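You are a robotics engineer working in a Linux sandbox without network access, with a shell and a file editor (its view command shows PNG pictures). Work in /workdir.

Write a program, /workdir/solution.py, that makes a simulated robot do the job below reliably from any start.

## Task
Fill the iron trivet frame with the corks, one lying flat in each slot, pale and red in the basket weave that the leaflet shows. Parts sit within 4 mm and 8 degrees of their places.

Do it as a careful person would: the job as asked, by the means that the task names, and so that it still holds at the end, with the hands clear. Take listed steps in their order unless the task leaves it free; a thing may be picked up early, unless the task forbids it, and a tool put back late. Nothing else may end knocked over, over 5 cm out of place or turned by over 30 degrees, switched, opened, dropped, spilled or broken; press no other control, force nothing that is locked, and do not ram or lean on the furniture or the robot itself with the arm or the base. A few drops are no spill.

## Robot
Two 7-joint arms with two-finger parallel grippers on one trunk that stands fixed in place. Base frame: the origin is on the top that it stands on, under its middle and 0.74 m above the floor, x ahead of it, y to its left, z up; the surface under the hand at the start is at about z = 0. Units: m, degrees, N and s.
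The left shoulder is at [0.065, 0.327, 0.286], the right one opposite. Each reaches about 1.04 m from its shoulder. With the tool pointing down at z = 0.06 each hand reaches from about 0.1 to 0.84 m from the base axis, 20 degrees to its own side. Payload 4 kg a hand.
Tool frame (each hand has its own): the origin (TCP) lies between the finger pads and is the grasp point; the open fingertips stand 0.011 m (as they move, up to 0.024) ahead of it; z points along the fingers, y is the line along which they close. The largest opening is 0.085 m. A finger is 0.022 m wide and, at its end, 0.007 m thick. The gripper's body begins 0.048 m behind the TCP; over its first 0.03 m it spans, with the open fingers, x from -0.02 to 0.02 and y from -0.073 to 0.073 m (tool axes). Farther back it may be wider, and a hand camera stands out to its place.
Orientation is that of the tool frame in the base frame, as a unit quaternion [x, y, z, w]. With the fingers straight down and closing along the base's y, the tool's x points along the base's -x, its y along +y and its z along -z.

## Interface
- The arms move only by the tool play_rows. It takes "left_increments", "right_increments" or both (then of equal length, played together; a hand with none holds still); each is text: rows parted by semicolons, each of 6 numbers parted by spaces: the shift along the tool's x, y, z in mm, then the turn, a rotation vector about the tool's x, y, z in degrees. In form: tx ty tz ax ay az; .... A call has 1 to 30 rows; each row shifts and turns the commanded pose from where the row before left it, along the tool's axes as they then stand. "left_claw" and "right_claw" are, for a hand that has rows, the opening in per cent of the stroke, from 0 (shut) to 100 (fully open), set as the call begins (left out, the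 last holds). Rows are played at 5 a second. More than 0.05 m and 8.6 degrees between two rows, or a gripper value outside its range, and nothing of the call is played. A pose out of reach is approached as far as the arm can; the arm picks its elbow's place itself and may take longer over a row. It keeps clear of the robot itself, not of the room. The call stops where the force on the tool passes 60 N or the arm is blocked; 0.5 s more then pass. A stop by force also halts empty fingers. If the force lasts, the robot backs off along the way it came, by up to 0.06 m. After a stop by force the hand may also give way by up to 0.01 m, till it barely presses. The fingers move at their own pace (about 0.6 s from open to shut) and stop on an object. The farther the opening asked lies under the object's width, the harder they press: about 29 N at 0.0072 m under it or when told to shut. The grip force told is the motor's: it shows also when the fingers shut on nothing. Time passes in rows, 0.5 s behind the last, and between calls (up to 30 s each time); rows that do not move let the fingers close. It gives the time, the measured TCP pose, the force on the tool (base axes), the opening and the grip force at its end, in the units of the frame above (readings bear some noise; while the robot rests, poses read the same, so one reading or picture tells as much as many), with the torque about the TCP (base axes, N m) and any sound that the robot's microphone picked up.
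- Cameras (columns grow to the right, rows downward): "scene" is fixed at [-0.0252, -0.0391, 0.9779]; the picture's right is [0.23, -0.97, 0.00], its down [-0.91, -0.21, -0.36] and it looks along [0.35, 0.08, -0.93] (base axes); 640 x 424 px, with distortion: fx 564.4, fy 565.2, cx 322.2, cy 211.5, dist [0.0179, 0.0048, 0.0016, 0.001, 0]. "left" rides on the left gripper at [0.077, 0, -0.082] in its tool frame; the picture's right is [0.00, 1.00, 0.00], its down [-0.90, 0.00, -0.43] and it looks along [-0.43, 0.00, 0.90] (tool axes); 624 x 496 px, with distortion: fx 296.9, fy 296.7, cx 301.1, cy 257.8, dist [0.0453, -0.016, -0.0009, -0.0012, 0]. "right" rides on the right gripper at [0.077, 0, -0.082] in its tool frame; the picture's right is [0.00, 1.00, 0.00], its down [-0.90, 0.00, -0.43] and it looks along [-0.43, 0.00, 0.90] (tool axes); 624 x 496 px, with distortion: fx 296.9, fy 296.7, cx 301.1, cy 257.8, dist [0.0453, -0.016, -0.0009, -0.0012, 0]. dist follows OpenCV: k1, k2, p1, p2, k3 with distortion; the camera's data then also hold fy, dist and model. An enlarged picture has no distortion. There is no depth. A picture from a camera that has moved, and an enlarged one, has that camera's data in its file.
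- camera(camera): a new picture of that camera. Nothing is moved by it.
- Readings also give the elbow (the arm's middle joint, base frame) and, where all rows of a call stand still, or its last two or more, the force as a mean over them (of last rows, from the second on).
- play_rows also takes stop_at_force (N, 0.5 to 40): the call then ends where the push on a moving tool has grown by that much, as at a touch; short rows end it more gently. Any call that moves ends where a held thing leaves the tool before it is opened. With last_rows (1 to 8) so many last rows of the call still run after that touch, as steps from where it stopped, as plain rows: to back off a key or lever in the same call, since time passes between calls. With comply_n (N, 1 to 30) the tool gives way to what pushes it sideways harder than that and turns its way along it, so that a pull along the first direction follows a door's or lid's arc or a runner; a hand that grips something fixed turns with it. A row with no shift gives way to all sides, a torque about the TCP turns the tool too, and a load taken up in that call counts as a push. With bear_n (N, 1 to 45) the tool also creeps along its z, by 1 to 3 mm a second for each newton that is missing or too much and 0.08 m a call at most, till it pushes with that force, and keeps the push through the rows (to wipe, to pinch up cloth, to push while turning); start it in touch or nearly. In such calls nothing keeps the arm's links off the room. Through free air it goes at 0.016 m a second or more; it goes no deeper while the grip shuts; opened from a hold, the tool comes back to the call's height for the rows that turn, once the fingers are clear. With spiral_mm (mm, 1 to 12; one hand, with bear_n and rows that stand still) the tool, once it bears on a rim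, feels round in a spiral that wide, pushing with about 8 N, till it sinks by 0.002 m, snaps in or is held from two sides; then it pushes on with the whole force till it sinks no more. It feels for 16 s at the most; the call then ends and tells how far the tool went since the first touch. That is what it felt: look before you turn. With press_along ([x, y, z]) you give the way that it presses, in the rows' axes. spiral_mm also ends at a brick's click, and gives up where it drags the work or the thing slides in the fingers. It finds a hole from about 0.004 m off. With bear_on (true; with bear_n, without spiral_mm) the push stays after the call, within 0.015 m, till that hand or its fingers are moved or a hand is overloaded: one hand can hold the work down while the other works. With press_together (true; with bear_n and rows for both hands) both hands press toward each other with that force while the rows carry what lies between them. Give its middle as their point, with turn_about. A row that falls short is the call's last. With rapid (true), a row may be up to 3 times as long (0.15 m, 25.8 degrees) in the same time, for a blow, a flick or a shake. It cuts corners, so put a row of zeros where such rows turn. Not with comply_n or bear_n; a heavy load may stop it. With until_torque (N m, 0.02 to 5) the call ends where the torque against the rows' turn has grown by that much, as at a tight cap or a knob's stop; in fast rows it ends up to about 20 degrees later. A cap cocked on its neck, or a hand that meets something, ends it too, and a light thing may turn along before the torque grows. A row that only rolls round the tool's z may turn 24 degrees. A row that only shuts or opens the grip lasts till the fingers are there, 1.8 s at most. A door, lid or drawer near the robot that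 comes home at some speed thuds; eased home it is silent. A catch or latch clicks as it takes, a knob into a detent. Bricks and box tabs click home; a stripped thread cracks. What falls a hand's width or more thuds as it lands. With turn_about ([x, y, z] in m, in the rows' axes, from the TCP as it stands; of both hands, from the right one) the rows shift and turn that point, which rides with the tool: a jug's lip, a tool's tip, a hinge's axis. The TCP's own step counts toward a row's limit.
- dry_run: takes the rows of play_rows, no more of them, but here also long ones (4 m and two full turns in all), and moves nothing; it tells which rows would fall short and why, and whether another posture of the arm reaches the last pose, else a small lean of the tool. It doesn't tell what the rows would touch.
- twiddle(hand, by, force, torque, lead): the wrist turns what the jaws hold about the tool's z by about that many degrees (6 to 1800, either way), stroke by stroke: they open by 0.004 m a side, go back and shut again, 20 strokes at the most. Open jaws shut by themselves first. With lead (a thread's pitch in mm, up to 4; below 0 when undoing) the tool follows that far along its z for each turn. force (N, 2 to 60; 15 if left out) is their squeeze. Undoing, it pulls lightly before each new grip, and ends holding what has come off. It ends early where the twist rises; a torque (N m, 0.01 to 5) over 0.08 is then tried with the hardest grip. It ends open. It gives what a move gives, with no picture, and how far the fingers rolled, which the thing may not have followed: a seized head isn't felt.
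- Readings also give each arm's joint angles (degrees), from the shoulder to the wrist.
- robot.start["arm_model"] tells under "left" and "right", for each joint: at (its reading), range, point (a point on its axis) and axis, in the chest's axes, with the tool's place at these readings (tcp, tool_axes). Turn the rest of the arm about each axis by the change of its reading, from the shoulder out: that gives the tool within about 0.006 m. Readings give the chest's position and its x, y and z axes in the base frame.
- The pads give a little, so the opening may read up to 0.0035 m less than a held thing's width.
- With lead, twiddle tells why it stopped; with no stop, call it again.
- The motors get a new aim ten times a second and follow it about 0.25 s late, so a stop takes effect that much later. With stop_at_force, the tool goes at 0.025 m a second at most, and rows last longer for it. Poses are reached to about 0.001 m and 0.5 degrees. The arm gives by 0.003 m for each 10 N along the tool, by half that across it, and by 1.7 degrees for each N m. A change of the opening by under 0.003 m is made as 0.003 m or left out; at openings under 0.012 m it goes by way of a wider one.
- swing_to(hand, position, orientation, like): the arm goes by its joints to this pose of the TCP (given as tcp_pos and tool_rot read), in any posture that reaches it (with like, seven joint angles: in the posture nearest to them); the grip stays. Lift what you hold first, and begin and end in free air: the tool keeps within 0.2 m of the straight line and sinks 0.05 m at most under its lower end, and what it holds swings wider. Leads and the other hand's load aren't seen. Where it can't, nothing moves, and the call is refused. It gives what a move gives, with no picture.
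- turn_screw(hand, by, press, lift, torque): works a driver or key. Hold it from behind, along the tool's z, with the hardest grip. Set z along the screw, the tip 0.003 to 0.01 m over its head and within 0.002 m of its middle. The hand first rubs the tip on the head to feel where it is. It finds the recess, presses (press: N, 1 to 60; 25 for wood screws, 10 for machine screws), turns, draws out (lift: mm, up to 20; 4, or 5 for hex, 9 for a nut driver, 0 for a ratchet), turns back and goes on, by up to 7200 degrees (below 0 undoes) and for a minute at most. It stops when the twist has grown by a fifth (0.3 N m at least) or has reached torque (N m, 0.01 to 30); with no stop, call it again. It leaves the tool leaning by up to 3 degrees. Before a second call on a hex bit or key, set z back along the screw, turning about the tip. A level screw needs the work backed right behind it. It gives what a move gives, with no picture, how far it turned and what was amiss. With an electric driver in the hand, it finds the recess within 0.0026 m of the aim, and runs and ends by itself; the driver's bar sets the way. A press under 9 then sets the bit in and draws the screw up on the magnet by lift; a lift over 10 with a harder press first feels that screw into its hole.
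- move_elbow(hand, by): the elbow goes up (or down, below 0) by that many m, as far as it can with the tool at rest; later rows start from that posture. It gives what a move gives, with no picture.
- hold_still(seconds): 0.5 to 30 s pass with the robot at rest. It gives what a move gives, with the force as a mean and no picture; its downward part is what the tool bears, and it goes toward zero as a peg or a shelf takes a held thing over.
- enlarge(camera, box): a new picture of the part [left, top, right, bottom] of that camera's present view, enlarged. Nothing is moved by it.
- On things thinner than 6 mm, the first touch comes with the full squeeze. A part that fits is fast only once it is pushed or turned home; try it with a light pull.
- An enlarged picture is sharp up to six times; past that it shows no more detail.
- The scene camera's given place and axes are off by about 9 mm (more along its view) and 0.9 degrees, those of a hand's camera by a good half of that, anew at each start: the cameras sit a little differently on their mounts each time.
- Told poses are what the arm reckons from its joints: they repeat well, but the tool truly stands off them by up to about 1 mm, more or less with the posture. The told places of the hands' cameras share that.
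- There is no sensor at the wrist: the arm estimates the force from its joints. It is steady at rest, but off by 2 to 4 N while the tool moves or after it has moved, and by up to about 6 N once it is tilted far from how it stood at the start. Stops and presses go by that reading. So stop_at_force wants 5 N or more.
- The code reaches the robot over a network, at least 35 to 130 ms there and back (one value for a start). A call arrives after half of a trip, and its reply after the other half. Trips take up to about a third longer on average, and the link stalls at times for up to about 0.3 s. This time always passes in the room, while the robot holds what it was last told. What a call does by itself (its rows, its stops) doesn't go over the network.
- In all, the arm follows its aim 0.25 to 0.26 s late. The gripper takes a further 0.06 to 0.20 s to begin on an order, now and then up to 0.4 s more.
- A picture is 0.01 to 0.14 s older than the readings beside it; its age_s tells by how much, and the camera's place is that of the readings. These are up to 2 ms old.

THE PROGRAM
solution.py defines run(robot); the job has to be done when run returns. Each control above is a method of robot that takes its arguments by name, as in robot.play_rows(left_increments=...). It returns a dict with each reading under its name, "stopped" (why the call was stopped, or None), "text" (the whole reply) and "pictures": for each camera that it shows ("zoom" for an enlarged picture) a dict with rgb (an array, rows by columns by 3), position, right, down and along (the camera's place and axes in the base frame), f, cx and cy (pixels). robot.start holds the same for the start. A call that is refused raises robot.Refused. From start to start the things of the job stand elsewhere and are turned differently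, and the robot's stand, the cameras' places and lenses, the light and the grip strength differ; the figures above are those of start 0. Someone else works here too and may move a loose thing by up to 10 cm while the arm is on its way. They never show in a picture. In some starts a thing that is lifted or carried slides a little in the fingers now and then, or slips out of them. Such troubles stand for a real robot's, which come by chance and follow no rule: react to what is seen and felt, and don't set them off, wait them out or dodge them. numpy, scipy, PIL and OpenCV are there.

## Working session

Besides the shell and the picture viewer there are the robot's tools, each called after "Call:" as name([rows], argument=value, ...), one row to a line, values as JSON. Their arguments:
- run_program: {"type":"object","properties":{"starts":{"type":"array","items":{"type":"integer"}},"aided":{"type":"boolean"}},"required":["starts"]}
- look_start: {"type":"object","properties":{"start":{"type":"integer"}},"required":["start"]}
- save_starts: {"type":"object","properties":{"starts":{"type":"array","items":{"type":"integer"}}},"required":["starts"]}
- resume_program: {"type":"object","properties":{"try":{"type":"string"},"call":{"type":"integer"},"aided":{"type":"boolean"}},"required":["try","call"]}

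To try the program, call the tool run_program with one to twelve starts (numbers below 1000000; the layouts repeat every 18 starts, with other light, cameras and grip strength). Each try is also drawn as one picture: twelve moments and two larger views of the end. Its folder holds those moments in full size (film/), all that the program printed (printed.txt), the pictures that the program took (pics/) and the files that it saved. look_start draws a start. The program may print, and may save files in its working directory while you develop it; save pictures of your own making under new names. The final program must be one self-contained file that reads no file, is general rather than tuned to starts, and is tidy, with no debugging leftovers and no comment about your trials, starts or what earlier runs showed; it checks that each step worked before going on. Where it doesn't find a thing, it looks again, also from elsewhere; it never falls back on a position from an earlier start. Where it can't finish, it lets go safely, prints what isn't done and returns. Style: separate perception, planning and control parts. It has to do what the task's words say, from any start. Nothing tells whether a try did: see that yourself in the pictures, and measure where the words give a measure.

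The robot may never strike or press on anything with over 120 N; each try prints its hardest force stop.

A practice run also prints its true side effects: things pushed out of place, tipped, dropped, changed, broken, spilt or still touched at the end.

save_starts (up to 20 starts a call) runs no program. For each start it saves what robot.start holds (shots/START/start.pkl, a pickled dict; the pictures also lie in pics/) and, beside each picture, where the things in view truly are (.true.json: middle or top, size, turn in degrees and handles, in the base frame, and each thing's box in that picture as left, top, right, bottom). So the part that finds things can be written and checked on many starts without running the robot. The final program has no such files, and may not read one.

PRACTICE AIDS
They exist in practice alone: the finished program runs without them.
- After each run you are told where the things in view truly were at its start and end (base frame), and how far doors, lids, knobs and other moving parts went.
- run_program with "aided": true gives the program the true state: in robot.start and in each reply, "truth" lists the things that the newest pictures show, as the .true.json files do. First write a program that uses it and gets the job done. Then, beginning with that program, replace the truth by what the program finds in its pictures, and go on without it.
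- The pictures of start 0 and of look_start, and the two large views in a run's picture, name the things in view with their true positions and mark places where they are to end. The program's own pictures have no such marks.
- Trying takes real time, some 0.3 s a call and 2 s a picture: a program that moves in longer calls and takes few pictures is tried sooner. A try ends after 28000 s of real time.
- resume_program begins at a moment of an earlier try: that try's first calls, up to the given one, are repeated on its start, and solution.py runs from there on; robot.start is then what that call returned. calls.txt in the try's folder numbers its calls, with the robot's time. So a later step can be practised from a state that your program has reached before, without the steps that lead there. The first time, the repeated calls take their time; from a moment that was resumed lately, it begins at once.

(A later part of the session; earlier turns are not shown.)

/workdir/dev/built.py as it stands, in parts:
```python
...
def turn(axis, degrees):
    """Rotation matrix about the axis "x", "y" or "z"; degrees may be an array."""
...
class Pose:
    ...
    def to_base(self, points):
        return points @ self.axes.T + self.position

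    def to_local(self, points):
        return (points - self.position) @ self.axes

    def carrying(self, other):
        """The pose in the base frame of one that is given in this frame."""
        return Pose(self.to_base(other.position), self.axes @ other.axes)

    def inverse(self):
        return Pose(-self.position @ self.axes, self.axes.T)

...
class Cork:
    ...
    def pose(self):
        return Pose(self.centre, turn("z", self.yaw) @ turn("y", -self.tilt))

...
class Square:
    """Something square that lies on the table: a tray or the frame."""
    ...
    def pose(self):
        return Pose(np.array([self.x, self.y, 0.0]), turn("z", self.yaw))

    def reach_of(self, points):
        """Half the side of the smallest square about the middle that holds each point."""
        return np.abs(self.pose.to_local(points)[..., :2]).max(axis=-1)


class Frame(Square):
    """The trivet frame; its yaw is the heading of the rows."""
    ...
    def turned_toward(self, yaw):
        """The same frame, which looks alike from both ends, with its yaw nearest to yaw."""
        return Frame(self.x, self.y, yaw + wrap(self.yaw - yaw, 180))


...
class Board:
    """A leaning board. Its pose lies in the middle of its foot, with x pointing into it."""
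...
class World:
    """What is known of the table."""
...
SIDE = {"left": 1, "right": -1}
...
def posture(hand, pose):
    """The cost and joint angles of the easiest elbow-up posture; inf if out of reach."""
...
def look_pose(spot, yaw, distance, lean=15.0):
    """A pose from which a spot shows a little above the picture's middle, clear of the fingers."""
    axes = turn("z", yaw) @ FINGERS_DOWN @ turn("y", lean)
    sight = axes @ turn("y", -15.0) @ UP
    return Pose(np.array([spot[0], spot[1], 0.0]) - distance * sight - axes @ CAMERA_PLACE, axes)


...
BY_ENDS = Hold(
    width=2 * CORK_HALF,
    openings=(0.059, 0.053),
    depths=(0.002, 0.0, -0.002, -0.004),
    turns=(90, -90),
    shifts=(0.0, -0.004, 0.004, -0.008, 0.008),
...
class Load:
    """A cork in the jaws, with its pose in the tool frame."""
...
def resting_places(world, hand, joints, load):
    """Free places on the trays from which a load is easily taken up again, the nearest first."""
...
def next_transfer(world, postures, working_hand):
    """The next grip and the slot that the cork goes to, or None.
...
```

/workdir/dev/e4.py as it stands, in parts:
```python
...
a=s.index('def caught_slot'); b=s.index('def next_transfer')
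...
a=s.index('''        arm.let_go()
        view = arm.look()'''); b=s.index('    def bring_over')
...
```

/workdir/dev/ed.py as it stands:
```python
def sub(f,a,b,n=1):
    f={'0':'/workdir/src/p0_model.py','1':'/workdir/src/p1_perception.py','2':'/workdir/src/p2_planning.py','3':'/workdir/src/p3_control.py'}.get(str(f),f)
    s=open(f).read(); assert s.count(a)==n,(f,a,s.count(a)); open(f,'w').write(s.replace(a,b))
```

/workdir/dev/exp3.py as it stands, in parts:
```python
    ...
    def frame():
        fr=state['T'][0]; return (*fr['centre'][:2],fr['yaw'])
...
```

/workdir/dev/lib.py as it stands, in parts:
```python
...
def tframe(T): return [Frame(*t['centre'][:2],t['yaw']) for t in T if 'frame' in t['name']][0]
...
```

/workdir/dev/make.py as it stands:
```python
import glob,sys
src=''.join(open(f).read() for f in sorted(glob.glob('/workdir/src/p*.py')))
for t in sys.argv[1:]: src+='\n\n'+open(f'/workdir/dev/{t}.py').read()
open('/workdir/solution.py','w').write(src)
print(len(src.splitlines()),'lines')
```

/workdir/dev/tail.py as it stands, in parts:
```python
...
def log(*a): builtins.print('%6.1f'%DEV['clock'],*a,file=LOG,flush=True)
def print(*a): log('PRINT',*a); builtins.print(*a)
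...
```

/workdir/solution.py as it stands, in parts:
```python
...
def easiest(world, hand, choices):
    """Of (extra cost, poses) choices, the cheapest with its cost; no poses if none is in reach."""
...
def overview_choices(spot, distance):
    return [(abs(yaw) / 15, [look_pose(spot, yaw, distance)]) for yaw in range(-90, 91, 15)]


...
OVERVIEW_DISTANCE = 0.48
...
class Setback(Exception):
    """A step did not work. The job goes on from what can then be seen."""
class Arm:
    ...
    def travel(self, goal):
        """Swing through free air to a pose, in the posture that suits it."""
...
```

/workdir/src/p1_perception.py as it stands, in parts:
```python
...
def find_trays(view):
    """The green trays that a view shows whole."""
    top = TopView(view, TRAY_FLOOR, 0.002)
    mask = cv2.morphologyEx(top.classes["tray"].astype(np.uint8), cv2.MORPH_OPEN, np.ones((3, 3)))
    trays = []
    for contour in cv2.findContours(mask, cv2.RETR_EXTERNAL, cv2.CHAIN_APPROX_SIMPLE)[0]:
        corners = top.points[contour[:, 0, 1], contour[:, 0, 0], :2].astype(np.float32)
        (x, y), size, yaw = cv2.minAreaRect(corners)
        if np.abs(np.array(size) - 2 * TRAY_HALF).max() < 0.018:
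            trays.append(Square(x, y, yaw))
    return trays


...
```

```bash
cd /workdir && awk '$1>700 && $1<830' runs/018_start222/log.txt | grep -v stereo | cut -c1-250; grep -c SIDES runs/01[0-8]*/log.txt | grep -v ":0"; grep -h "^.*STATE" runs/012_start204/log.txt | head -1 | cut -c1-200
```

```text
 713.4   feel 0.032 pos [315.  57.  57.] yaw 175 lean 0 dz -0.6 [0.3, 0.4, 0.7]
 714.6    pic 85 settle<g
 714.6 SEATED (2, 1, -1) (array([ 0.3, -1.3,  0. ]), 0)
 714.6  target right red [176. 321.  16.] -6 0 sup 1.00 cost 12.8
 719.5    pic 86 look_again<pick
 719.5 PICK right red [177. 321.  16.] SIDES pos [180. 321.  35.] yaw 174 lean -10 off [-0.   0.  19.5] cost 12.6 sup 1.00 err [1.  0.1 0.2]
 728.6    pic 87 measure_load<carry_to_tray
 731.4 FAULT across -0.012635935328460125
 733.5   letgo pos [174. 313.  46.] yaw 174 lean -10 inhand [-0.   0.  19.5] z 27.3 w 0.0216 F [-0.7, -0.1, -0.4]
 736.1 EXAMINE (array([0.2, 0.3]),)
 746.7 MOVED wine-dyed cork [0.171, 0.313, 0.016] 84.0 90
 752.5 STATE frame [324.3   4.4  -4.4] filled 15 covered set() trays [array([ 278., -271.,   84.]), array([253., 247.,   3.])] boards [array([519., -27.,  -6., 225.])] loose Counter({'pale': 2, 'red': 1}) []
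 752.5  target right red [171. 312.  16.] -6 0 sup 1.00 cost 13.4
 764.5    pic 91 look_again<pick
 764.5 PICK right red [172. 313.  16.] SIDES pos [175. 313.  35.] yaw 175 lean -10 off [-0.   0.  19.5] cost 12.6 sup 0.98 err [0.6 0.1 0.1]
 773.6    pic 92 measure_load<carry_to_tray
 776.4   letgo pos [189. 308.  36.] yaw 174 lean -10 inhand [-0.   0.  19.5] z 17.3 w 0.0216 F [-0.1, 0.8, -0.1]
 779.2 EXAMINE (array([0.2, 0.3]),)
 789.5 MOVED wine-dyed cork [0.184, 0.309, 0.016] 85.0 90
 795.3 STATE frame [324.3   4.4  -4.4] filled 15 covered set() trays [array([ 278., -271.,   84.]), array([253., 247.,   3.])] boards [array([519., -27.,  -6., 225.])] loose Counter({'pale': 2, 'red': 1}) []
 795.3  target right red [184. 308.  16.] -5 2 sup 1.00 cost 3.1
 808.0    pic 96 look_again<pick
 808.0 PICK right red [184. 308.  16.] ends pos [183. 298.  33.] yaw -95 lean 30 off [ 0.  0. 20.] cost 2.0 sup 1.00 err [ 0.2 -1.3  0. ]
 819.7    pic 97 measure_load<bring_over
 821.7    pic 98 measure_load<seat
 823.3   letgo pos [340.  56.  53.] yaw 175 lean 0 inhand [ 0.5  0.1 20.1] z 32.1 w 0.0459 F [0.4, 0.7, 0.6]
 824.5  settle (2, 1, 1)
 828.8   feel 0.032 pos [340.  55.  57.] yaw 175 lean 0 dz -0.5 [0.0, -0.3, -0.6]
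runs/011_start16/log.txt:1
runs/012_start204/log.txt:1
runs/013_start16/log.txt:1
runs/016_start208/log.txt:1
runs/017_start211/log.txt:1
runs/018_start222/log.txt:2
  48.0 STATE frame [318.5   5.5  -4.2] filled 0 covered set() trays [array([248., 255.,   3.]), array([ 272., -267.,   84.])] boards [array([516., -22.,  -6., 222.])] loose Counter({'pale': 10, 'red':
```

```bash
cd /workdir/dev && sed -i 's/2 \* TRAY_HALF).max() < 0.018/2 * TRAY_HALF).max() < 0.024/' ../src/p1_perception.py && cat > t57.py <<'E'
from lib import *
import re
F={}
for d in glob.glob('/workdir/shots/*'):
    s=int(os.path.basename(d))
    for f in glob.glob(d+'/**/*scene*.true.json',recursive=True):
        T=json.load(open(f)); T=T if isinstance(T,list) else T.get('things',T)
        try: F.setdefault(s%18,{})[s]=tframe(T)
        except Exception as e: pass
for d in glob.glob('/workdir/runs/01[678]*'):
    s=int(d.split('start')[1]); M=pickle.load(open(d+'/meta.pkl','rb'))
    for m in M:
        try: F.setdefault(s%18,{})[s]=tframe(m['truth']); break
        except Exception: pass
D=[]
for k in sorted(F):
    A=np.array([[f.x*1e3,f.y*1e3,f.yaw] for f in F[k].values()]); D+=list((A-A.mean(0))*np.sqrt(len(A)/max(len(A)-1,1)))
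print(len(D),np.std(D,0),np.abs(D).max(0))
E
python3 t57.py
```

```text
56 [0.13 0.13 0.  ] [0.82 0.87 0.  ]
```

```bash
cd /workdir/dev && cat > t58.py <<'E'
from lib import *
import re,copy
from multiprocessing import Pool
L={}
for d in sorted(glob.glob('/workdir/runs/012*')+glob.glob('/workdir/runs/01[78]*')+glob.glob('/workdir/runs/01[01]*')):
    s=int(d.split('start')[1])
    if not os.path.exists(d+'/meta.pkl'): continue
    M=pickle.load(open(d+'/meta.pkl','rb')); ln=[l for l in open(d+'/log.txt') if 'STATE' in l][0]
    arr=lambda t:[np.array([float(x) for x in a.split(',')]) for a in re.findall(r'array\(\[([^\]]*)\]\)',t)]
    trays=arr(ln.split('trays')[1].split('boards')[0]); boards=arr(ln.split('boards')[1].split('loose')[0])
    m=[m for m in M if 'look_again' in m['tag']][0]
    if len(m['loose'])==18: L[s%18]=(m['frame'],trays,boards,m['loose'])
print(sorted(L))
def one(a):
    k,seed=a; rng=np.random.default_rng(seed*100+k); fr,trays,boards,loose=L[k]
    G=Pose(np.r_[rng.uniform(-.015,.015,2),0],turn('z',y:=rng.uniform(-3,3)))
    w=World(); p=G.to_base(np.array([fr[0],fr[1],0])); w.frame=Frame(p[0],p[1],fr[2]+y+rng.uniform(-10,10)).turned_toward(45)
    T=[Square(t[0]/1e3,t[1]/1e3,t[2]) for t in trays]; dy=[rng.uniform(-8,8) for t in T]
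    for t,d in zip(T,dy): p=G.to_base(t.pose.position); w.trays.append(Square(p[0],p[1],t.yaw+y+d))
    for b in boards: w.boards.append(Board(G.carrying(Pose(np.r_[b[:2]/1e3,0],turn('z',b[2]))),b[3]/1e3))
    for col,c,yaw,tilt in loose:
        i=int(np.argmin([t.reach_of(c) for t in T])); w.loose.append(Cork(col,w.trays[i].pose.to_base(T[i].pose.to_local(c)),yaw+y+dy[i],0,1.0))
    post={h:posture(h,look_pose((0.29,0.3*SIDE[h]),0,0.48))[1] for h in SIDE}; hand='right'; sides=0; changes=0
    for _ in range(26):
        if len(w.filled)==18: break
        pl=next_transfer(w,post,hand)
        if pl is None: return k,seed,'STUCK',len(w.filled),[c.centre*1e3 for c in w.loose],w.frame
        g,slot=pl; changes+=g.hand!=hand; hand=g.hand; w.loose.remove(g.cork); post[hand]=posture(hand,g.pose)[1]
        if g.hold is BY_ENDS: w.filled.add(slot)
        else:
            sides+=1; pl=next(resting_places(w,hand,post[hand],Load(g.cork.colour,g.hold,g.pose.inverse().carrying(g.cork.pose))),None)
            if pl is None: return k,seed,'NOREST'
            w.loose.append(pl)
    return k,seed,'ok' if len(w.filled)==18 else 'LOOP',sides,changes
with Pool(2) as p: R=p.map(one,[(k,s) for k in L for s in range(3)],1)
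print(Counter(r[2] for r in R),[r for r in R if r[2]!='ok' or r[3]],max(r[4] for r in R if r[2]=='ok'))
E
time timeout 570 python3 t58.py
```

```text
[0, 1, 2, 3, 4, 5, 6, 7, 8, 9, 10, 11, 12, 13, 14, 15, 16, 17]multiprocessing.pool.RemoteTraceback: 
"""
Traceback (most recent call last):
  File "/workdir/dev/t58.py", line 26, in one
    pl=next_transfer(w,post,hand)
  File "/workdir/dev/built.py", line 1400, in next_transfer
    grips += filter(None, (best_grip(world, hand, joints, c) for c in fitting))
  File "/workdir/dev/built.py", line 1400, in <genexpr>
    grips += filter(None, (best_grip(world, hand, joints, c) for c in fitting))
                           ~~~~~~~~~^^^^^^^^^^^^^^^^^^^^^^^^
  File "/workdir/dev/built.py", line 1269, in best_grip
    cost += hold.cost + lean_cost(lean) + np.abs(q - joints).max() / 200
                                                 ~~^~~~~~~~
TypeError: unsupported operand type(s) for -: 'float' and 'NoneType'
"""

The above exception was the direct cause of the following exception:

Traceback (most recent call last):
  File "/workdir/dev/t58.py", line 35, in <module>
    with Pool(2) as p: R=p.map(one,[(k,s) for k in L for s in range(3)],1)
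                         ~~~~~^^^^^^^^^^^^^^^^^^^^^^^^^^^^^^^^^^^^^^^^^^^^
TypeError: unsupported operand type(s) for -: 'float' and 'NoneType'

real	0m58.351s
user	1m54.801s
sys	0m0.068s
```

```bash
cd /workdir/dev && python3 - <<'E'
s=open('t58.py').read()
s=s.replace("post={h:posture(h,look_pose((0.29,0.3*SIDE[h]),0,0.48))[1] for h in SIDE}","post={'left':np.array([120.1,-47.2,72.5,101,44.7,95,130]),'right':np.array([42,18.9,-3.5,82.3,1.2,78.8,134.5])}")
s=s.replace("post[hand]=posture(hand,g.pose)[1]","q=posture(hand,g.pose)[1]; post[hand]=post[hand] if q is None else q; q is None and print('grip pose out of model reach',k,seed,g.pose.position)")
open('t58.py','w').write(s)
E
time timeout 570 python3 t58.py
```

```text
[0, 1, 2, 3, 4, 5, 6, 7, 8, 9, 10, 11, 12, 13, 14, 15, 16, 17]
grip pose out of model reach 5 0 [0.21 0.33 0.03]
grip pose out of model reach 6 2 [0.17 0.32 0.04]
Counter({'ok': 54}) [(3, 0, 'ok', 1, 1), (4, 0, 'ok', 1, 1), (6, 2, 'ok', 1, 0)] 1
real	0m57.021s
user	1m52.502s
sys	0m0.092s
```

```bash
cd /workdir/dev && cat > e7.py <<'E'
from ed import sub
sub(0,'''Each cork is gripped by its flat ends, so that the jaws centre it lengthwise, where
the slots are tight. The hand cameras are first calibrated on the frame. Above the
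slot, cork and frame are measured in one picture, and every step is checked.
''','''The hand cameras find the frame and the corks, and are calibrated on the frame. Each cork
is gripped by its flat ends, so that the jaws centre it lengthwise, where the slots are
tight. Above the slot, cork and frame are measured in one picture. After letting go, the
fingers feel that the cork lies flat and the camera sees that it is in place.
''')
sub(3,'''            except Setback as setback:
                print(f"Setback: {setback}.")''','''            except (Setback, ValueError) as setback:  # a fit to a poor picture may break down
                print(f"Setback: {setback}.")''')
sub(3,'''            _, (pose,) = easiest(self.world, arm.hand, overview_choices(spot, OVERVIEW_DISTANCE))
            arm.travel(pose)
''','''            _, poses = easiest(self.world, arm.hand, overview_choices(spot, OVERVIEW_DISTANCE))
            if not poses:
                raise Setback(f"there is no room for the {arm.hand} arm to wait")
            arm.travel(poses[0])
''')
E
python3 e7.py; cd ..; python3 dev/make.py; cat > dev/lint.py <<'E'
import ast,re,collections
s=open('/workdir/solution.py').read(); t=ast.parse(s)
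for i,l in enumerate(s.splitlines(),1):
    if len(l)>100 or l!=l.rstrip(): print('long',i,len(l))
W=collections.Counter(re.findall(r'[A-Za-z_]\w*',s)); names=set()
for n in ast.walk(t):
    if isinstance(n,(ast.FunctionDef,ast.ClassDef)): names.add(n.name)
    if isinstance(n,(ast.Import,ast.ImportFrom)): names|={a.asname or a.name for a in n.names}
    if isinstance(n,ast.Name) and isinstance(n.ctx,ast.Store): names.add(n.id)
    if isinstance(n,ast.Attribute) and isinstance(n.ctx,ast.Store): names.add(n.attr)
print('once',[n for n in names if W[n]<2])
for f in ast.walk(t):
    if isinstance(f,ast.FunctionDef):
        loads={n.id for n in ast.walk(f) if isinstance(n,ast.Name) and isinstance(n.ctx,ast.Load)}
        st={n.id for n in ast.walk(f) if isinstance(n,ast.Name) and isinstance(n.ctx,ast.Store)}|{a.arg for a in f.args.args}
        u=st-loads-{'_','self','cls'}
        if u: print(f.name,u)
top=collections.Counter(n.name for n in t.body if isinstance(n,(ast.FunctionDef,ast.ClassDef))); print([k for k,v in top.items() if v>1])
E
python3 dev/lint.py; grep -n -i -E "\bstart(s)? [0-9]|trial|truth|debug|open\(|pickle|earlier" solution.py; grep -n "#" solution.py | grep -v "# ==\|# --" | cut -c1-130
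```

```text
1987 lines
once []
[]
537:        def misses(trial):
538:            trial_pose = pose_of(trial)
539:            return np.concatenate([e.misses(trial_pose)[e.found] for e in edges])
640:    def misses(trial):
643:            found.view.set_mount(trial[:6])
645:            parts.append(found.misses(Frame(*trial[6:]).pose)[found.found & upper])
646:        return np.concatenate(parts + [(trial - prior) / spread])
24:# Model: the things and the hand
30:PAD_GIVE = 0.0006  # how much of each end a pad hides
36:SEAT_HEIGHT = 0.020  # of the axis of a cork that lies in a slot
42:BOARD_WIDTH = 0.42  # the leaflet stands on a board that leans back
46:# The leaflet's weave: three rows of three cells, two corks in each. Pale corks lie
47:# along the rows and red ones across them. The leaflet fills it row by row.
53:CAMERA_PLACE = np.array([0.077, 0.0, -0.082])  # in the tool frame
128:    yaw: float  # heading of its axis
129:    tilt: float = 0.0  # rise of its axis
130:    support: float = 0.0  # share of its outline that the pictures bear out
131:    failures: Counter = field(default_factory=Counter)  # of each way to grip it where it lies
239:    loose: list = field(default_factory=list)  # corks that are neither seated nor held
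240:    filled: set = field(default_factory=set)  # slots in which their cork is seen
241:    felt: set = field(default_factory=set)  # those of them in which it was felt to lie flat
242:    covered: set = field(default_factory=set)  # slots that are neither filled nor seen empty
243:    doubts: Counter = field(default_factory=Counter)  # failed checks of each slot, in a row
305:# Perception
309:CAMERA_AXES = turn("y", -CAMERA_TILT) @ turn("z", 90)  # in the tool frame
945:# Planning
953:LEAST_WRIST_BEND = 12.0  # nearer to straight, the wrist may flip over
954:ELBOW_CLEARANCE = 0.12  # from the trunk's axis
955:WRIST_CLEARANCE = 0.16  # from the other shoulder, as seen from above
956:COLUMN_RADIUS = 0.066  # of the column under each shoulder, with a margin
959:# Balls that enclose the hand, its camera and the wrist: x, y, z in the tool frame, radius.
967:SWING_FLOOR = 0.055  # no part of the hand goes lower than this while the arm swings
969:LEAST_DROP = 0.007  # a cork is let go this far over its seat, where the slot is still roomy
970:CHANGE_OF_ARMS = 4.0  # in units of posture cost
971:MOST_DOUBTS = 2  # after so many failed checks of a slot, its cork is taken out again
1159:    openings: tuple  # to come down with, the roomiest first
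1160:    depths: tuple  # how far the fingertips pass the cork's middle, the best first
1161:    turns: tuple  # of the hand against the cork
1162:    leans: tuple = (-20, -10, 0, 10, 20, 30, 38, 45)  # of the hand about the line of its jaws
1163:    shifts: tuple = (0.0,)  # of the cork across the pads, the best first
1190:RELEASE_GAP = 0.0058  # how far the jaws open to let go
1191:FEELING_OPENING = 0.032  # the fingertips are then over both ends of a cork
1409:# Control
1413:SQUEEZE = 0.0085  # how far under a cork's width the jaws are told to close
1414:HIGH = 0.38  # a height of the TCP that is clear of everything on the table
1417:PARKING_SPOT = np.array([0.29, 0.58])  # of the left hand; the right one parks opposite
1431:        self.aim = self.pose  # as commanded: rows count from here
1601:        self.yaws = cycle((0, 60, -60))  # a second look at something comes from another side
1772:            except (Setback, ValueError) as setback:  # a fit to a poor picture may break down
```

```bash
cd /workdir && sed -i 's/trial_pose/tried_pose/g; s/\btrial\b/tried/g' src/p1_perception.py && python3 dev/make.py && python3 dev/lint.py && python3 -c "import solution" && tail -5 solution.py && md5sum solution.py
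```

```text
1987 lines
once []
[]
        arm.lower_to(arm.aim.shifted((0.001 - gap) * UP))


def run(robot):
    Job(robot).run()
580f0eb7fe7c08a808896f9363054561  solution.py
```

Call:
run_program(starts=[300,301,302,303,304,305,306,307,308])

```text
start 300: the program ran to its end; ended at 601 s after 396 calls; force stops 0; side effects: none; picture: runs/019_start300/film.png
truly, at the start (base frame, m): iron trivet frame middle [0.232, 0.002, 0.01], turned 89.0 degrees; pale cork middle [0.268, 0.265, 0.016], turned 97.0 degrees; pale cork middle [0.381, -0.256, 0.016], turned -11.0 degrees; wine-dyed cork middle [0.286, 0.191, 0.016], turned 104.0 degrees; wine-dyed cork middle [0.426, 0.225, 0.016], turned 118.0 degrees; pale cork middle [0.32, 0.356, 0.016], turned 112.0 degrees; pale cork middle [0.323, -0.169, 0.016], turned 95.0 degrees; wine-dyed cork middle [0.25, 0.339, 0.016], turned 95.0 degrees; wine-dyed cork middle [0.356, 0.208, 0.016], turned 17.0 degrees; pale cork middle [0.338, 0.282, 0.016], turned 0.0 degrees; pale cork middle [0.298, -0.319, 0.016], turned -9.0 degrees; wine-dyed cork middle [0.227, -0.308, 0.016], turned 80.0 degrees; wine-dyed cork middle [0.369, -0.331, 0.016], turned 84.0 degrees; pale cork middle [0.31, -0.244, 0.016], turned -9.0 degrees; pale cork middle [0.39, 0.373, 0.016], turned 6.0 degrees; wine-dyed cork middle [0.239, -0.233, 0.016], turned -24.0 degrees
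truly, at the end (base frame, m): iron trivet frame middle [0.232, 0.002, 0.01], turned 89.0 degrees; pale cork middle [0.22, 0.002, 0.02], turned -1.0 degrees; pale cork middle [0.299, 0.052, 0.02], turned -1.0 degrees; wine-dyed cork middle [0.285, 0.013, 0.02], turned 89.0 degrees; wine-dyed cork middle [0.232, -0.038, 0.02], turned -91.0 degrees; pale cork middle [0.245, 0.002, 0.02], turned 179.0 degrees; pale cork middle [0.167, -0.049, 0.02], turned 178.0 degrees; wine-dyed cork middle [0.181, 0.016, 0.02], turned 89.0 degrees; wine-dyed cork middle [0.284, -0.013, 0.02], turned -92.0 degrees; pale cork middle [0.296, -0.052, 0.02], turned -1.0 degrees; pale cork middle [0.192, -0.049, 0.02], turned 178.0 degrees; wine-dyed cork middle [0.235, 0.067, 0.02], turned -91.0 degrees; wine-dyed cork middle [0.234, 0.04, 0.02], turned -91.0 degrees; pale cork middle [0.272, 0.053, 0.02], turned -2.0 degrees; pale cork middle [0.169, 0.055, 0.02], turned -1.0 degrees; wine-dyed cork middle [0.18, -0.009, 0.02], turned -91.0 degrees
Done: a cork lies flat in each slot.

start 301: the program ran to its end; ended at 591 s after 397 calls; force stops 0; side effects: none; picture: runs/019_start301/film.png
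truly, at the start (base frame, m): iron trivet frame middle [0.431, 0.016, 0.01], turned -102.0 degrees; pale cork middle [0.283, 0.27, 0.016], turned 78.0 degrees; pale cork middle [0.374, -0.232, 0.016], turned 7.0 degrees; wine-dyed cork middle [0.276, 0.195, 0.016], turned 85.0 degrees; wine-dyed cork middle [0.419, 0.182, 0.016], turned 100.0 degrees; pale cork middle [0.361, 0.34, 0.016], turned 94.0 degrees; pale cork middle [0.291, -0.168, 0.016], turned 114.0 degrees; wine-dyed cork middle [0.289, 0.346, 0.016], turned 76.0 degrees; wine-dyed cork middle [0.348, 0.188, 0.016], turned -2.0 degrees; pale cork middle [0.354, 0.264, 0.016], turned -19.0 degrees; pale cork middle [0.315, -0.318, 0.016], turned 10.0 degrees; wine-dyed cork middle [0.244, -0.33, 0.016], turned 98.0 degrees; wine-dyed cork middle [0.386, -0.307, 0.016], turned 103.0 degrees; pale cork middle [0.303, -0.243, 0.016], turned 10.0 degrees; pale cork middle [0.433, 0.333, 0.016], turned -13.0 degrees; wine-dyed cork middle [0.232, -0.255, 0.016], turned -6.0 degrees
truly, at the end (base frame, m): iron trivet frame middle [0.431, 0.016, 0.01], turned -102.0 degrees; pale cork middle [0.458, -0.042, 0.02], turned -12.0 degrees; pale cork middle [0.505, 0.054, 0.02], turned 168.0 degrees; wine-dyed cork middle [0.479, -0.007, 0.02], turned 79.0 degrees; wine-dyed cork middle [0.484, 0.019, 0.02], turned 78.0 degrees; pale cork middle [0.443, 0.014, 0.02], turned -11.0 degrees; pale cork middle [0.383, -0.027, 0.02], turned -12.0 degrees; wine-dyed cork middle [0.439, 0.053, 0.02], turned 78.0 degrees; wine-dyed cork middle [0.444, 0.08, 0.02], turned -101.0 degrees; pale cork middle [0.483, -0.048, 0.02], turned -11.0 degrees; pale cork middle [0.404, 0.075, 0.02], turned -12.0 degrees; wine-dyed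 cork middle [0.383, 0.04, 0.02], turned 79.0 degrees; wine-dyed cork middle [0.424, -0.022, 0.02], turned 79.0 degrees; pale cork middle [0.419, 0.019, 0.02], turned -12.0 degrees; pale cork middle [0.378, 0.081, 0.02], turned -12.0 degrees; wine-dyed cork middle [0.377, 0.013, 0.02], turned -102.0 degrees
Done: a cork lies flat in each slot.

start 302: the program ran to its end; ended at 1003 s after 548 calls; force stops 0; side effects: none; picture: runs/019_start302/film.png
truly, at the start (base frame, m): iron trivet frame middle [0.218, 0.053, 0.01], turned 161.0 degrees; pale cork middle [0.187, 0.312, 0.016], turned 88.0 degrees; pale cork middle [0.351, -0.205, 0.016], turned 6.0 degrees; wine-dyed cork middle [0.193, 0.236, 0.016], turned 95.0 degrees; wine-dyed cork middle [0.336, 0.247, 0.016], turned 109.0 degrees; pale cork middle [0.253, 0.393, 0.016], turned 103.0 degrees; pale cork middle [0.27, -0.139, 0.016], turned 112.0 degrees; wine-dyed cork middle [0.181, 0.387, 0.016], turned 86.0 degrees; wine-dyed cork middle [0.265, 0.241, 0.016], turned 8.0 degrees; pale cork middle [0.259, 0.317, 0.016], turned -9.0 degrees; pale cork middle [0.29, -0.29, 0.016], turned 8.0 degrees; wine-dyed cork middle [0.218, -0.299, 0.016], turned 96.0 degrees; wine-dyed cork middle [0.361, -0.281, 0.016], turned 101.0 degrees; pale cork middle [0.28, -0.214, 0.016], turned 8.0 degrees; pale cork middle [0.325, 0.398, 0.016], turned -3.0 degrees; wine-dyed cork middle [0.209, -0.224, 0.016], turned -7.0 degrees
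truly, at the end (base frame, m): iron trivet frame middle [0.218, 0.053, 0.01], turned 161.0 degrees; pale cork middle [0.28, 0.072, 0.02], turned -110.0 degrees; pale cork middle [0.214, 0.041, 0.02], turned 71.0 degrees; wine-dyed cork middle [0.222, 0.107, 0.02], turned -19.0 degrees; wine-dyed cork middle [0.254, 0.04, 0.02], turned 162.0 degrees; pale cork middle [0.288, 0.097, 0.02], turned -108.0 degrees; pale cork middle [0.148, 0.009, 0.02], turned 71.0 degrees; wine-dyed cork middle [0.248, 0.098, 0.02], turned 161.0 degrees; wine-dyed cork middle [0.279, 0.031, 0.02], turned -19.0 degrees; pale cork middle [0.182, 0.106, 0.02], turned -109.0 degrees; pale cork middle [0.191, 0.131, 0.02], turned 71.0 degrees; wine-dyed cork middle [0.157, 0.074, 0.02], turned -19.0 degrees; wine-dyed cork middle [0.213, 0.0, 0.02], turned -19.0 degrees; pale cork middle [0.254, 0.0, 0.02], turned 71.0 degrees; pale cork middle [0.222, 0.064, 0.02], turned -109.0 degrees; wine-dyed cork middle [0.188, 0.008, 0.02], turned -19.0 degrees
Setback: the cork is not seen in its slot.
Setback: the cork is not seen in its slot.
Not done: a red cork lying flat in row 3, cell 2.

start 303: the program ran to its end; ended at 558 s after 383 calls; force stops 0; side effects: none; picture: runs/019_start303/film.png
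truly, at the start (base frame, m): iron trivet frame middle [0.261, 0.107, 0.01], turned -83.0 degrees; pale cork middle [0.215, 0.351, 0.016], turned 105.0 degrees; pale cork middle [0.329, -0.188, 0.016], turned -9.0 degrees; wine-dyed cork middle [0.243, 0.28, 0.016], turned 111.0 degrees; wine-dyed cork middle [0.377, 0.332, 0.016], turned 126.0 degrees; pale cork middle [0.255, 0.448, 0.016], turned 120.0 degrees; pale cork middle [0.267, -0.103, 0.016], turned 98.0 degrees; wine-dyed cork middle [0.188, 0.422, 0.016], turned 103.0 degrees; wine-dyed cork middle [0.31, 0.306, 0.016], turned 25.0 degrees; pale cork middle [0.282, 0.377, 0.016], turned 8.0 degrees; pale cork middle [0.248, -0.254, 0.016], turned -7.0 degrees; wine-dyed cork middle [0.177, -0.245, 0.016], turned 82.0 degrees; wine-dyed cork middle [0.32, -0.263, 0.016], turned 87.0 degrees; pale cork middle [0.258, -0.179, 0.016], turned -7.0 degrees; pale cork middle [0.322, 0.474, 0.016], turned 14.0 degrees; wine-dyed cork middle [0.186, -0.17, 0.016], turned -22.0 degrees
truly, at the end (base frame, m): iron trivet frame middle [0.261, 0.107, 0.01], turned -83.0 degrees; pale cork middle [0.191, 0.151, 0.02], turned -173.0 degrees; pale cork middle [0.294, 0.163, 0.02], turned 7.0 degrees; wine-dyed cork middle [0.254, 0.172, 0.02], turned 97.0 degrees; wine-dyed cork middle [0.266, 0.069, 0.02], turned 97.0 degrees; pale cork middle [0.217, 0.154, 0.02], turned 7.0 degrees; pale cork middle [0.32, 0.166, 0.02], turned -173.0 degrees; wine-dyed cork middle [0.208, 0.115, 0.02], turned -83.0 degrees; wine-dyed cork middle [0.211, 0.088, 0.02], turned -84.0 degrees; pale cork middle [0.249, 0.106, 0.02], turned 6.0 degrees; pale cork middle [0.331, 0.062, 0.02], turned 6.0 degrees; wine-dyed cork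 middle [0.311, 0.126, 0.02], turned 97.0 degrees; wine-dyed cork middle [0.269, 0.043, 0.02], turned 97.0 degrees; pale cork middle [0.305, 0.06, 0.02], turned 7.0 degrees; pale cork middle [0.228, 0.051, 0.02], turned 7.0 degrees; wine-dyed cork middle [0.314, 0.1, 0.02], turned 97.0 degrees
Done: a cork lies flat in each slot.

start 304: the program ran to its end; ended at 592 s after 397 calls; force stops 0; side effects: none; picture: runs/019_start304/film.png
truly, at the start (base frame, m): iron trivet frame middle [0.374, 0.003, 0.01], turned -100.0 degrees; pale cork middle [0.264, 0.297, 0.016], turned 83.0 degrees; pale cork middle [0.352, -0.243, 0.016], turned 2.0 degrees; wine-dyed cork middle [0.263, 0.221, 0.016], turned 90.0 degrees; wine-dyed cork middle [0.407, 0.22, 0.016], turned 104.0 degrees; pale cork middle [0.337, 0.373, 0.016], turned 98.0 degrees; pale cork middle [0.276, -0.172, 0.016], turned 108.0 degrees; wine-dyed cork middle [0.265, 0.373, 0.016], turned 81.0 degrees; wine-dyed cork middle [0.335, 0.221, 0.016], turned 3.0 degrees; pale cork middle [0.336, 0.297, 0.016], turned -14.0 degrees; pale cork middle [0.285, -0.323, 0.016], turned 4.0 degrees; wine-dyed cork middle [0.213, -0.328, 0.016], turned 93.0 degrees; wine-dyed cork middle [0.357, -0.319, 0.016], turned 98.0 degrees; pale cork middle [0.28, -0.248, 0.016], turned 4.0 degrees; pale cork middle [0.409, 0.372, 0.016], turned -8.0 degrees; wine-dyed cork middle [0.209, -0.252, 0.016], turned -11.0 degrees
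truly, at the end (base frame, m): iron trivet frame middle [0.374, 0.003, 0.01], turned -100.0 degrees; pale cork middle [0.428, -0.06, 0.02], turned -10.0 degrees; pale cork middle [0.402, -0.055, 0.02], turned -10.0 degrees; wine-dyed cork middle [0.422, -0.019, 0.02], turned 80.0 degrees; wine-dyed cork middle [0.427, 0.007, 0.02], turned 80.0 degrees; pale cork middle [0.361, 0.004, 0.02], turned 170.0 degrees; pale cork middle [0.326, -0.042, 0.02], turned 170.0 degrees; wine-dyed cork middle [0.367, -0.036, 0.02], turned 80.0 degrees; wine-dyed cork middle [0.381, 0.041, 0.02], turned 80.0 degrees; pale cork middle [0.447, 0.042, 0.02], turned -10.0 degrees; pale cork middle [0.344, 0.061, 0.02], turned 170.0 degrees; wine-dyed cork middle [0.325, 0.024, 0.02], turned 80.0 degrees; wine-dyed cork middle [0.385, 0.065, 0.02], turned 80.0 degrees; pale cork middle [0.387, 0.0, 0.02], turned -10.0 degrees; pale cork middle [0.319, 0.065, 0.02], turned -10.0 degrees; wine-dyed cork middle [0.32, -0.001, 0.02], turned -100.0 degrees
Done: a cork lies flat in each slot.

start 305: the program ran to its end; ended at 631 s after 395 calls; force stops 0; side effects: none; picture: runs/019_start305/film.png
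truly, at the start (base frame, m): iron trivet frame middle [0.284, 0.107, 0.01], turned 76.0 degrees; pale cork middle [0.252, 0.389, 0.016], turned 78.0 degrees; pale cork middle [0.341, -0.184, 0.016], turned -19.0 degrees; wine-dyed cork middle [0.245, 0.314, 0.016], turned 85.0 degrees; wine-dyed cork middle [0.389, 0.301, 0.016], turned 100.0 degrees; pale cork middle [0.33, 0.459, 0.016], turned 94.0 degrees; pale cork middle [0.295, -0.091, 0.016], turned 88.0 degrees; wine-dyed cork middle [0.259, 0.465, 0.016], turned 76.0 degrees; wine-dyed cork middle [0.317, 0.307, 0.016], turned -2.0 degrees; pale cork middle [0.324, 0.383, 0.016], turned -19.0 degrees; pale cork middle [0.25, -0.236, 0.016], turned -17.0 degrees; wine-dyed cork middle [0.181, -0.215, 0.016], turned 72.0 degrees; wine-dyed cork middle [0.319, -0.257, 0.016], turned 77.0 degrees; pale cork middle [0.272, -0.163, 0.016], turned -17.0 degrees; pale cork middle [0.402, 0.453, 0.016], turned -13.0 degrees; wine-dyed cork middle [0.204, -0.142, 0.016], turned -32.0 degrees
truly, at the end (base frame, m): iron trivet frame middle [0.284, 0.107, 0.01], turned 76.0 degrees; pale cork middle [0.259, 0.167, 0.02], turned -13.0 degrees; pale cork middle [0.333, 0.148, 0.02], turned -15.0 degrees; wine-dyed cork middle [0.236, 0.132, 0.02], turned 76.0 degrees; wine-dyed cork middle [0.293, 0.145, 0.02], turned 76.0 degrees; pale cork middle [0.234, 0.065, 0.02], turned -13.0 degrees; pale cork middle [0.335, 0.042, 0.02], turned 167.0 degrees; wine-dyed cork middle [0.299, 0.169, 0.02], turned -104.0 degrees; wine-dyed cork middle [0.23, 0.106, 0.02], turned -104.0 degrees; pale cork middle [0.209, 0.072, 0.02], turned -13.0 degrees; pale cork middle [0.233, 0.173, 0.02], turned 166.0 degrees; wine-dyed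 cork middle [0.269, 0.044, 0.02], turned 76.0 degrees; wine-dyed cork middle [0.336, 0.107, 0.02], turned 76.0 degrees; pale cork middle [0.271, 0.111, 0.02], turned -13.0 degrees; pale cork middle [0.296, 0.105, 0.02], turned -14.0 degrees; wine-dyed cork middle [0.331, 0.083, 0.02], turned 77.0 degrees
Done: a cork lies flat in each slot.

start 306: the program ran to its end; ended at 603 s after 390 calls; force stops 0; side effects: none; picture: runs/019_start306/film.png
truly, at the start (base frame, m): iron trivet frame middle [0.283, 0.046, 0.01], turned 90.0 degrees; pale cork middle [0.189, 0.289, 0.016], turned 87.0 degrees; pale cork middle [0.338, -0.221, 0.016], turned 5.0 degrees; wine-dyed cork middle [0.193, 0.213, 0.016], turned 93.0 degrees; wine-dyed cork middle [0.337, 0.221, 0.016], turned 108.0 degrees; pale cork middle [0.256, 0.369, 0.016], turned 102.0 degrees; pale cork middle [0.258, -0.153, 0.016], turned 111.0 degrees; wine-dyed cork middle [0.184, 0.365, 0.016], turned 85.0 degrees; wine-dyed cork middle [0.265, 0.217, 0.016], turned 7.0 degrees; pale cork middle [0.261, 0.293, 0.016], turned -10.0 degrees; pale cork middle [0.275, -0.304, 0.016], turned 7.0 degrees; wine-dyed cork middle [0.203, -0.312, 0.016], turned 95.0 degrees; wine-dyed cork middle [0.346, -0.296, 0.016], turned 100.0 degrees; pale cork middle [0.267, -0.228, 0.016], turned 7.0 degrees; pale cork middle [0.328, 0.373, 0.016], turned -4.0 degrees; wine-dyed cork middle [0.195, -0.236, 0.016], turned -8.0 degrees
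truly, at the end (base frame, m): iron trivet frame middle [0.283, 0.046, 0.01], turned 90.0 degrees; pale cork middle [0.218, 0.097, 0.02], turned 0.0 degrees; pale cork middle [0.322, -0.006, 0.02], turned 0.0 degrees; wine-dyed cork middle [0.283, 0.111, 0.02], turned 90.0 degrees; wine-dyed cork middle [0.231, 0.033, 0.02], turned 90.0 degrees; pale cork middle [0.243, 0.097, 0.02], turned -180.0 degrees; pale cork middle [0.348, -0.006, 0.02], turned -180.0 degrees; wine-dyed cork middle [0.231, 0.059, 0.02], turned -91.0 degrees; wine-dyed cork middle [0.283, -0.019, 0.02], turned 90.0 degrees; pale cork middle [0.245, -0.006, 0.02], turned 180.0 degrees; pale cork middle [0.295, 0.046, 0.02], turned 0.0 degrees; wine-dyed cork middle [0.283, 0.085, 0.02], turned -91.0 degrees; wine-dyed cork middle [0.334, 0.059, 0.02], turned 91.0 degrees; pale cork middle [0.321, 0.098, 0.02], turned 0.0 degrees; pale cork middle [0.219, -0.006, 0.02], turned 0.0 degrees; wine-dyed cork middle [0.335, 0.034, 0.02], turned 90.0 degrees
Done: a cork lies flat in each slot.

start 307: the program ran to its end; ended at 580 s after 399 calls; force stops 0; side effects: none; picture: runs/019_start307/film.png
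truly, at the start (base frame, m): iron trivet frame middle [0.409, 0.01, 0.01], turned 171.0 degrees; pale cork middle [0.198, 0.277, 0.016], turned 87.0 degrees; pale cork middle [0.423, -0.306, 0.016], turned -21.0 degrees; wine-dyed cork middle [0.204, 0.201, 0.016], turned 94.0 degrees; wine-dyed cork middle [0.347, 0.211, 0.016], turned 109.0 degrees; pale cork middle [0.265, 0.357, 0.016], turned 103.0 degrees; pale cork middle [0.38, -0.211, 0.016], turned 86.0 degrees; wine-dyed cork middle [0.193, 0.352, 0.016], turned 85.0 degrees; wine-dyed cork middle [0.275, 0.206, 0.016], turned 7.0 degrees; pale cork middle [0.27, 0.282, 0.016], turned -10.0 degrees; pale cork middle [0.33, -0.354, 0.016], turned -19.0 degrees; wine-dyed cork middle [0.262, -0.331, 0.016], turned 70.0 degrees; wine-dyed cork middle [0.398, -0.378, 0.016], turned 75.0 degrees; pale cork middle [0.355, -0.282, 0.016], turned -19.0 degrees; pale cork middle [0.337, 0.362, 0.016], turned -4.0 degrees; wine-dyed cork middle [0.287, -0.259, 0.016], turned -34.0 degrees
truly, at the end (base frame, m): iron trivet frame middle [0.409, 0.01, 0.01], turned 171.0 degrees; pale cork middle [0.407, -0.003, 0.02], turned 80.0 degrees; pale cork middle [0.452, -0.062, 0.02], turned 81.0 degrees; wine-dyed cork middle [0.39, -0.039, 0.02], turned -9.0 degrees; wine-dyed cork middle [0.473, 0.0, 0.02], turned 171.0 degrees; pale cork middle [0.455, -0.036, 0.02], turned 81.0 degrees; pale cork middle [0.349, -0.045, 0.02], turned 81.0 degrees; wine-dyed cork middle [0.43, 0.06, 0.02], turned 172.0 degrees; wine-dyed cork middle [0.415, -0.043, 0.02], turned -9.0 degrees; pale cork middle [0.353, -0.021, 0.02], turned -99.0 degrees; pale cork middle [0.411, 0.024, 0.02], turned 81.0 degrees; wine-dyed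 cork middle [0.405, 0.064, 0.02], turned 172.0 degrees; wine-dyed cork middle [0.345, 0.02, 0.02], turned 172.0 degrees; pale cork middle [0.369, 0.082, 0.02], turned 81.0 degrees; pale cork middle [0.471, 0.067, 0.02], turned -98.0 degrees; wine-dyed cork middle [0.447, 0.004, 0.02], turned 171.0 degrees
Done: a cork lies flat in each slot.

start 308: the program ran to its end; ended at 575 s after 394 calls; force stops 0; side effects: none; picture: runs/019_start308/film.png
truly, at the start (base frame, m): iron trivet frame middle [0.388, 0.005, 0.01], turned -10.0 degrees; pale cork middle [0.242, 0.304, 0.016], turned 70.0 degrees; pale cork middle [0.445, -0.287, 0.016], turned -2.0 degrees; wine-dyed cork middle [0.224, 0.23, 0.016], turned 77.0 degrees; wine-dyed cork middle [0.364, 0.197, 0.016], turned 91.0 degrees; pale cork middle [0.33, 0.361, 0.016], turned 85.0 degrees; pale cork middle [0.373, -0.21, 0.016], turned 104.0 degrees; wine-dyed cork middle [0.26, 0.378, 0.016], turned 68.0 degrees; wine-dyed cork middle [0.294, 0.214, 0.016], turned -10.0 degrees; pale cork middle [0.312, 0.288, 0.016], turned -27.0 degrees; pale cork middle [0.372, -0.362, 0.016], turned 0.0 degrees; wine-dyed cork middle [0.3, -0.361, 0.016], turned 88.0 degrees; wine-dyed cork middle [0.444, -0.363, 0.016], turned 93.0 degrees; pale cork middle [0.373, -0.286, 0.016], turned 0.0 degrees; pale cork middle [0.4, 0.345, 0.016], turned -21.0 degrees; wine-dyed cork middle [0.301, -0.285, 0.016], turned -15.0 degrees
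truly, at the end (base frame, m): iron trivet frame middle [0.388, 0.005, 0.01], turned -10.0 degrees; pale cork middle [0.428, -0.067, 0.02], turned 82.0 degrees; pale cork middle [0.33, -0.025, 0.02], turned 80.0 degrees; wine-dyed cork middle [0.391, -0.048, 0.02], turned -10.0 degrees; wine-dyed cork middle [0.366, -0.044, 0.02], turned -10.0 degrees; pale cork middle [0.39, 0.018, 0.02], turned 80.0 degrees; pale cork middle [0.431, -0.042, 0.02], turned 81.0 degrees; wine-dyed cork middle [0.451, -0.006, 0.02], turned -10.0 degrees; wine-dyed cork middle [0.349, 0.012, 0.02], turned -10.0 degrees; pale cork middle [0.325, -0.05, 0.02], turned -100.0 degrees; pale cork middle [0.349, 0.077, 0.02], turned 80.0 degrees; wine-dyed cork middle [0.41, 0.054, 0.02], turned 170.0 degrees; wine-dyed cork middle [0.324, 0.016, 0.02], turned 170.0 degrees; pale cork middle [0.344, 0.052, 0.02], turned 80.0 degrees; pale cork middle [0.45, 0.06, 0.02], turned -100.0 degrees; wine-dyed cork middle [0.384, 0.059, 0.02], turned 169.0 degrees
Done: a cork lies flat in each slot.
```

```bash
cd /workdir && ls runs/019_start302 runs/019_start302/pics | head -20; ls runs/019_start302/pics/*.png | wc -l; ls runs/019_start302/pics/*.png | sed -n 68,100p | xargs -n1 basename | tr '\n' ' '; cat runs/019_start302/pics/070*.json
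```

```text
runs/019_start302:
calls.txt
film
film.png
pics
printed.txt
solution.py

runs/019_start302/pics:
000_left.json
000_left.png
000_right.json
000_right.png
000_scene.json
000_scene.png
006_left.json
006_left.png
009_right.json
009_right.png
015_left.json
138
332_left.png 336_left.png 344_left.png 346_left.png 354_left.png 358_left.png 361_left.png 364_left.png 368_left.png 373_left.png 377_left.png 380_left.png 383_left.png 387_left.png 394_left.png 396_left.png 403_left.png 406_left.png 416_left.png 418_left.png 425_left.png 429_left.png 437_left.png 439_left.png 446_left.png 450_left.png 453_left.png 456_left.png 459_left.png 462_left.png 466_left.png 469_left.png 472_left.png cat: 'runs/019_start302/pics/070*.json': No such file or directory
```

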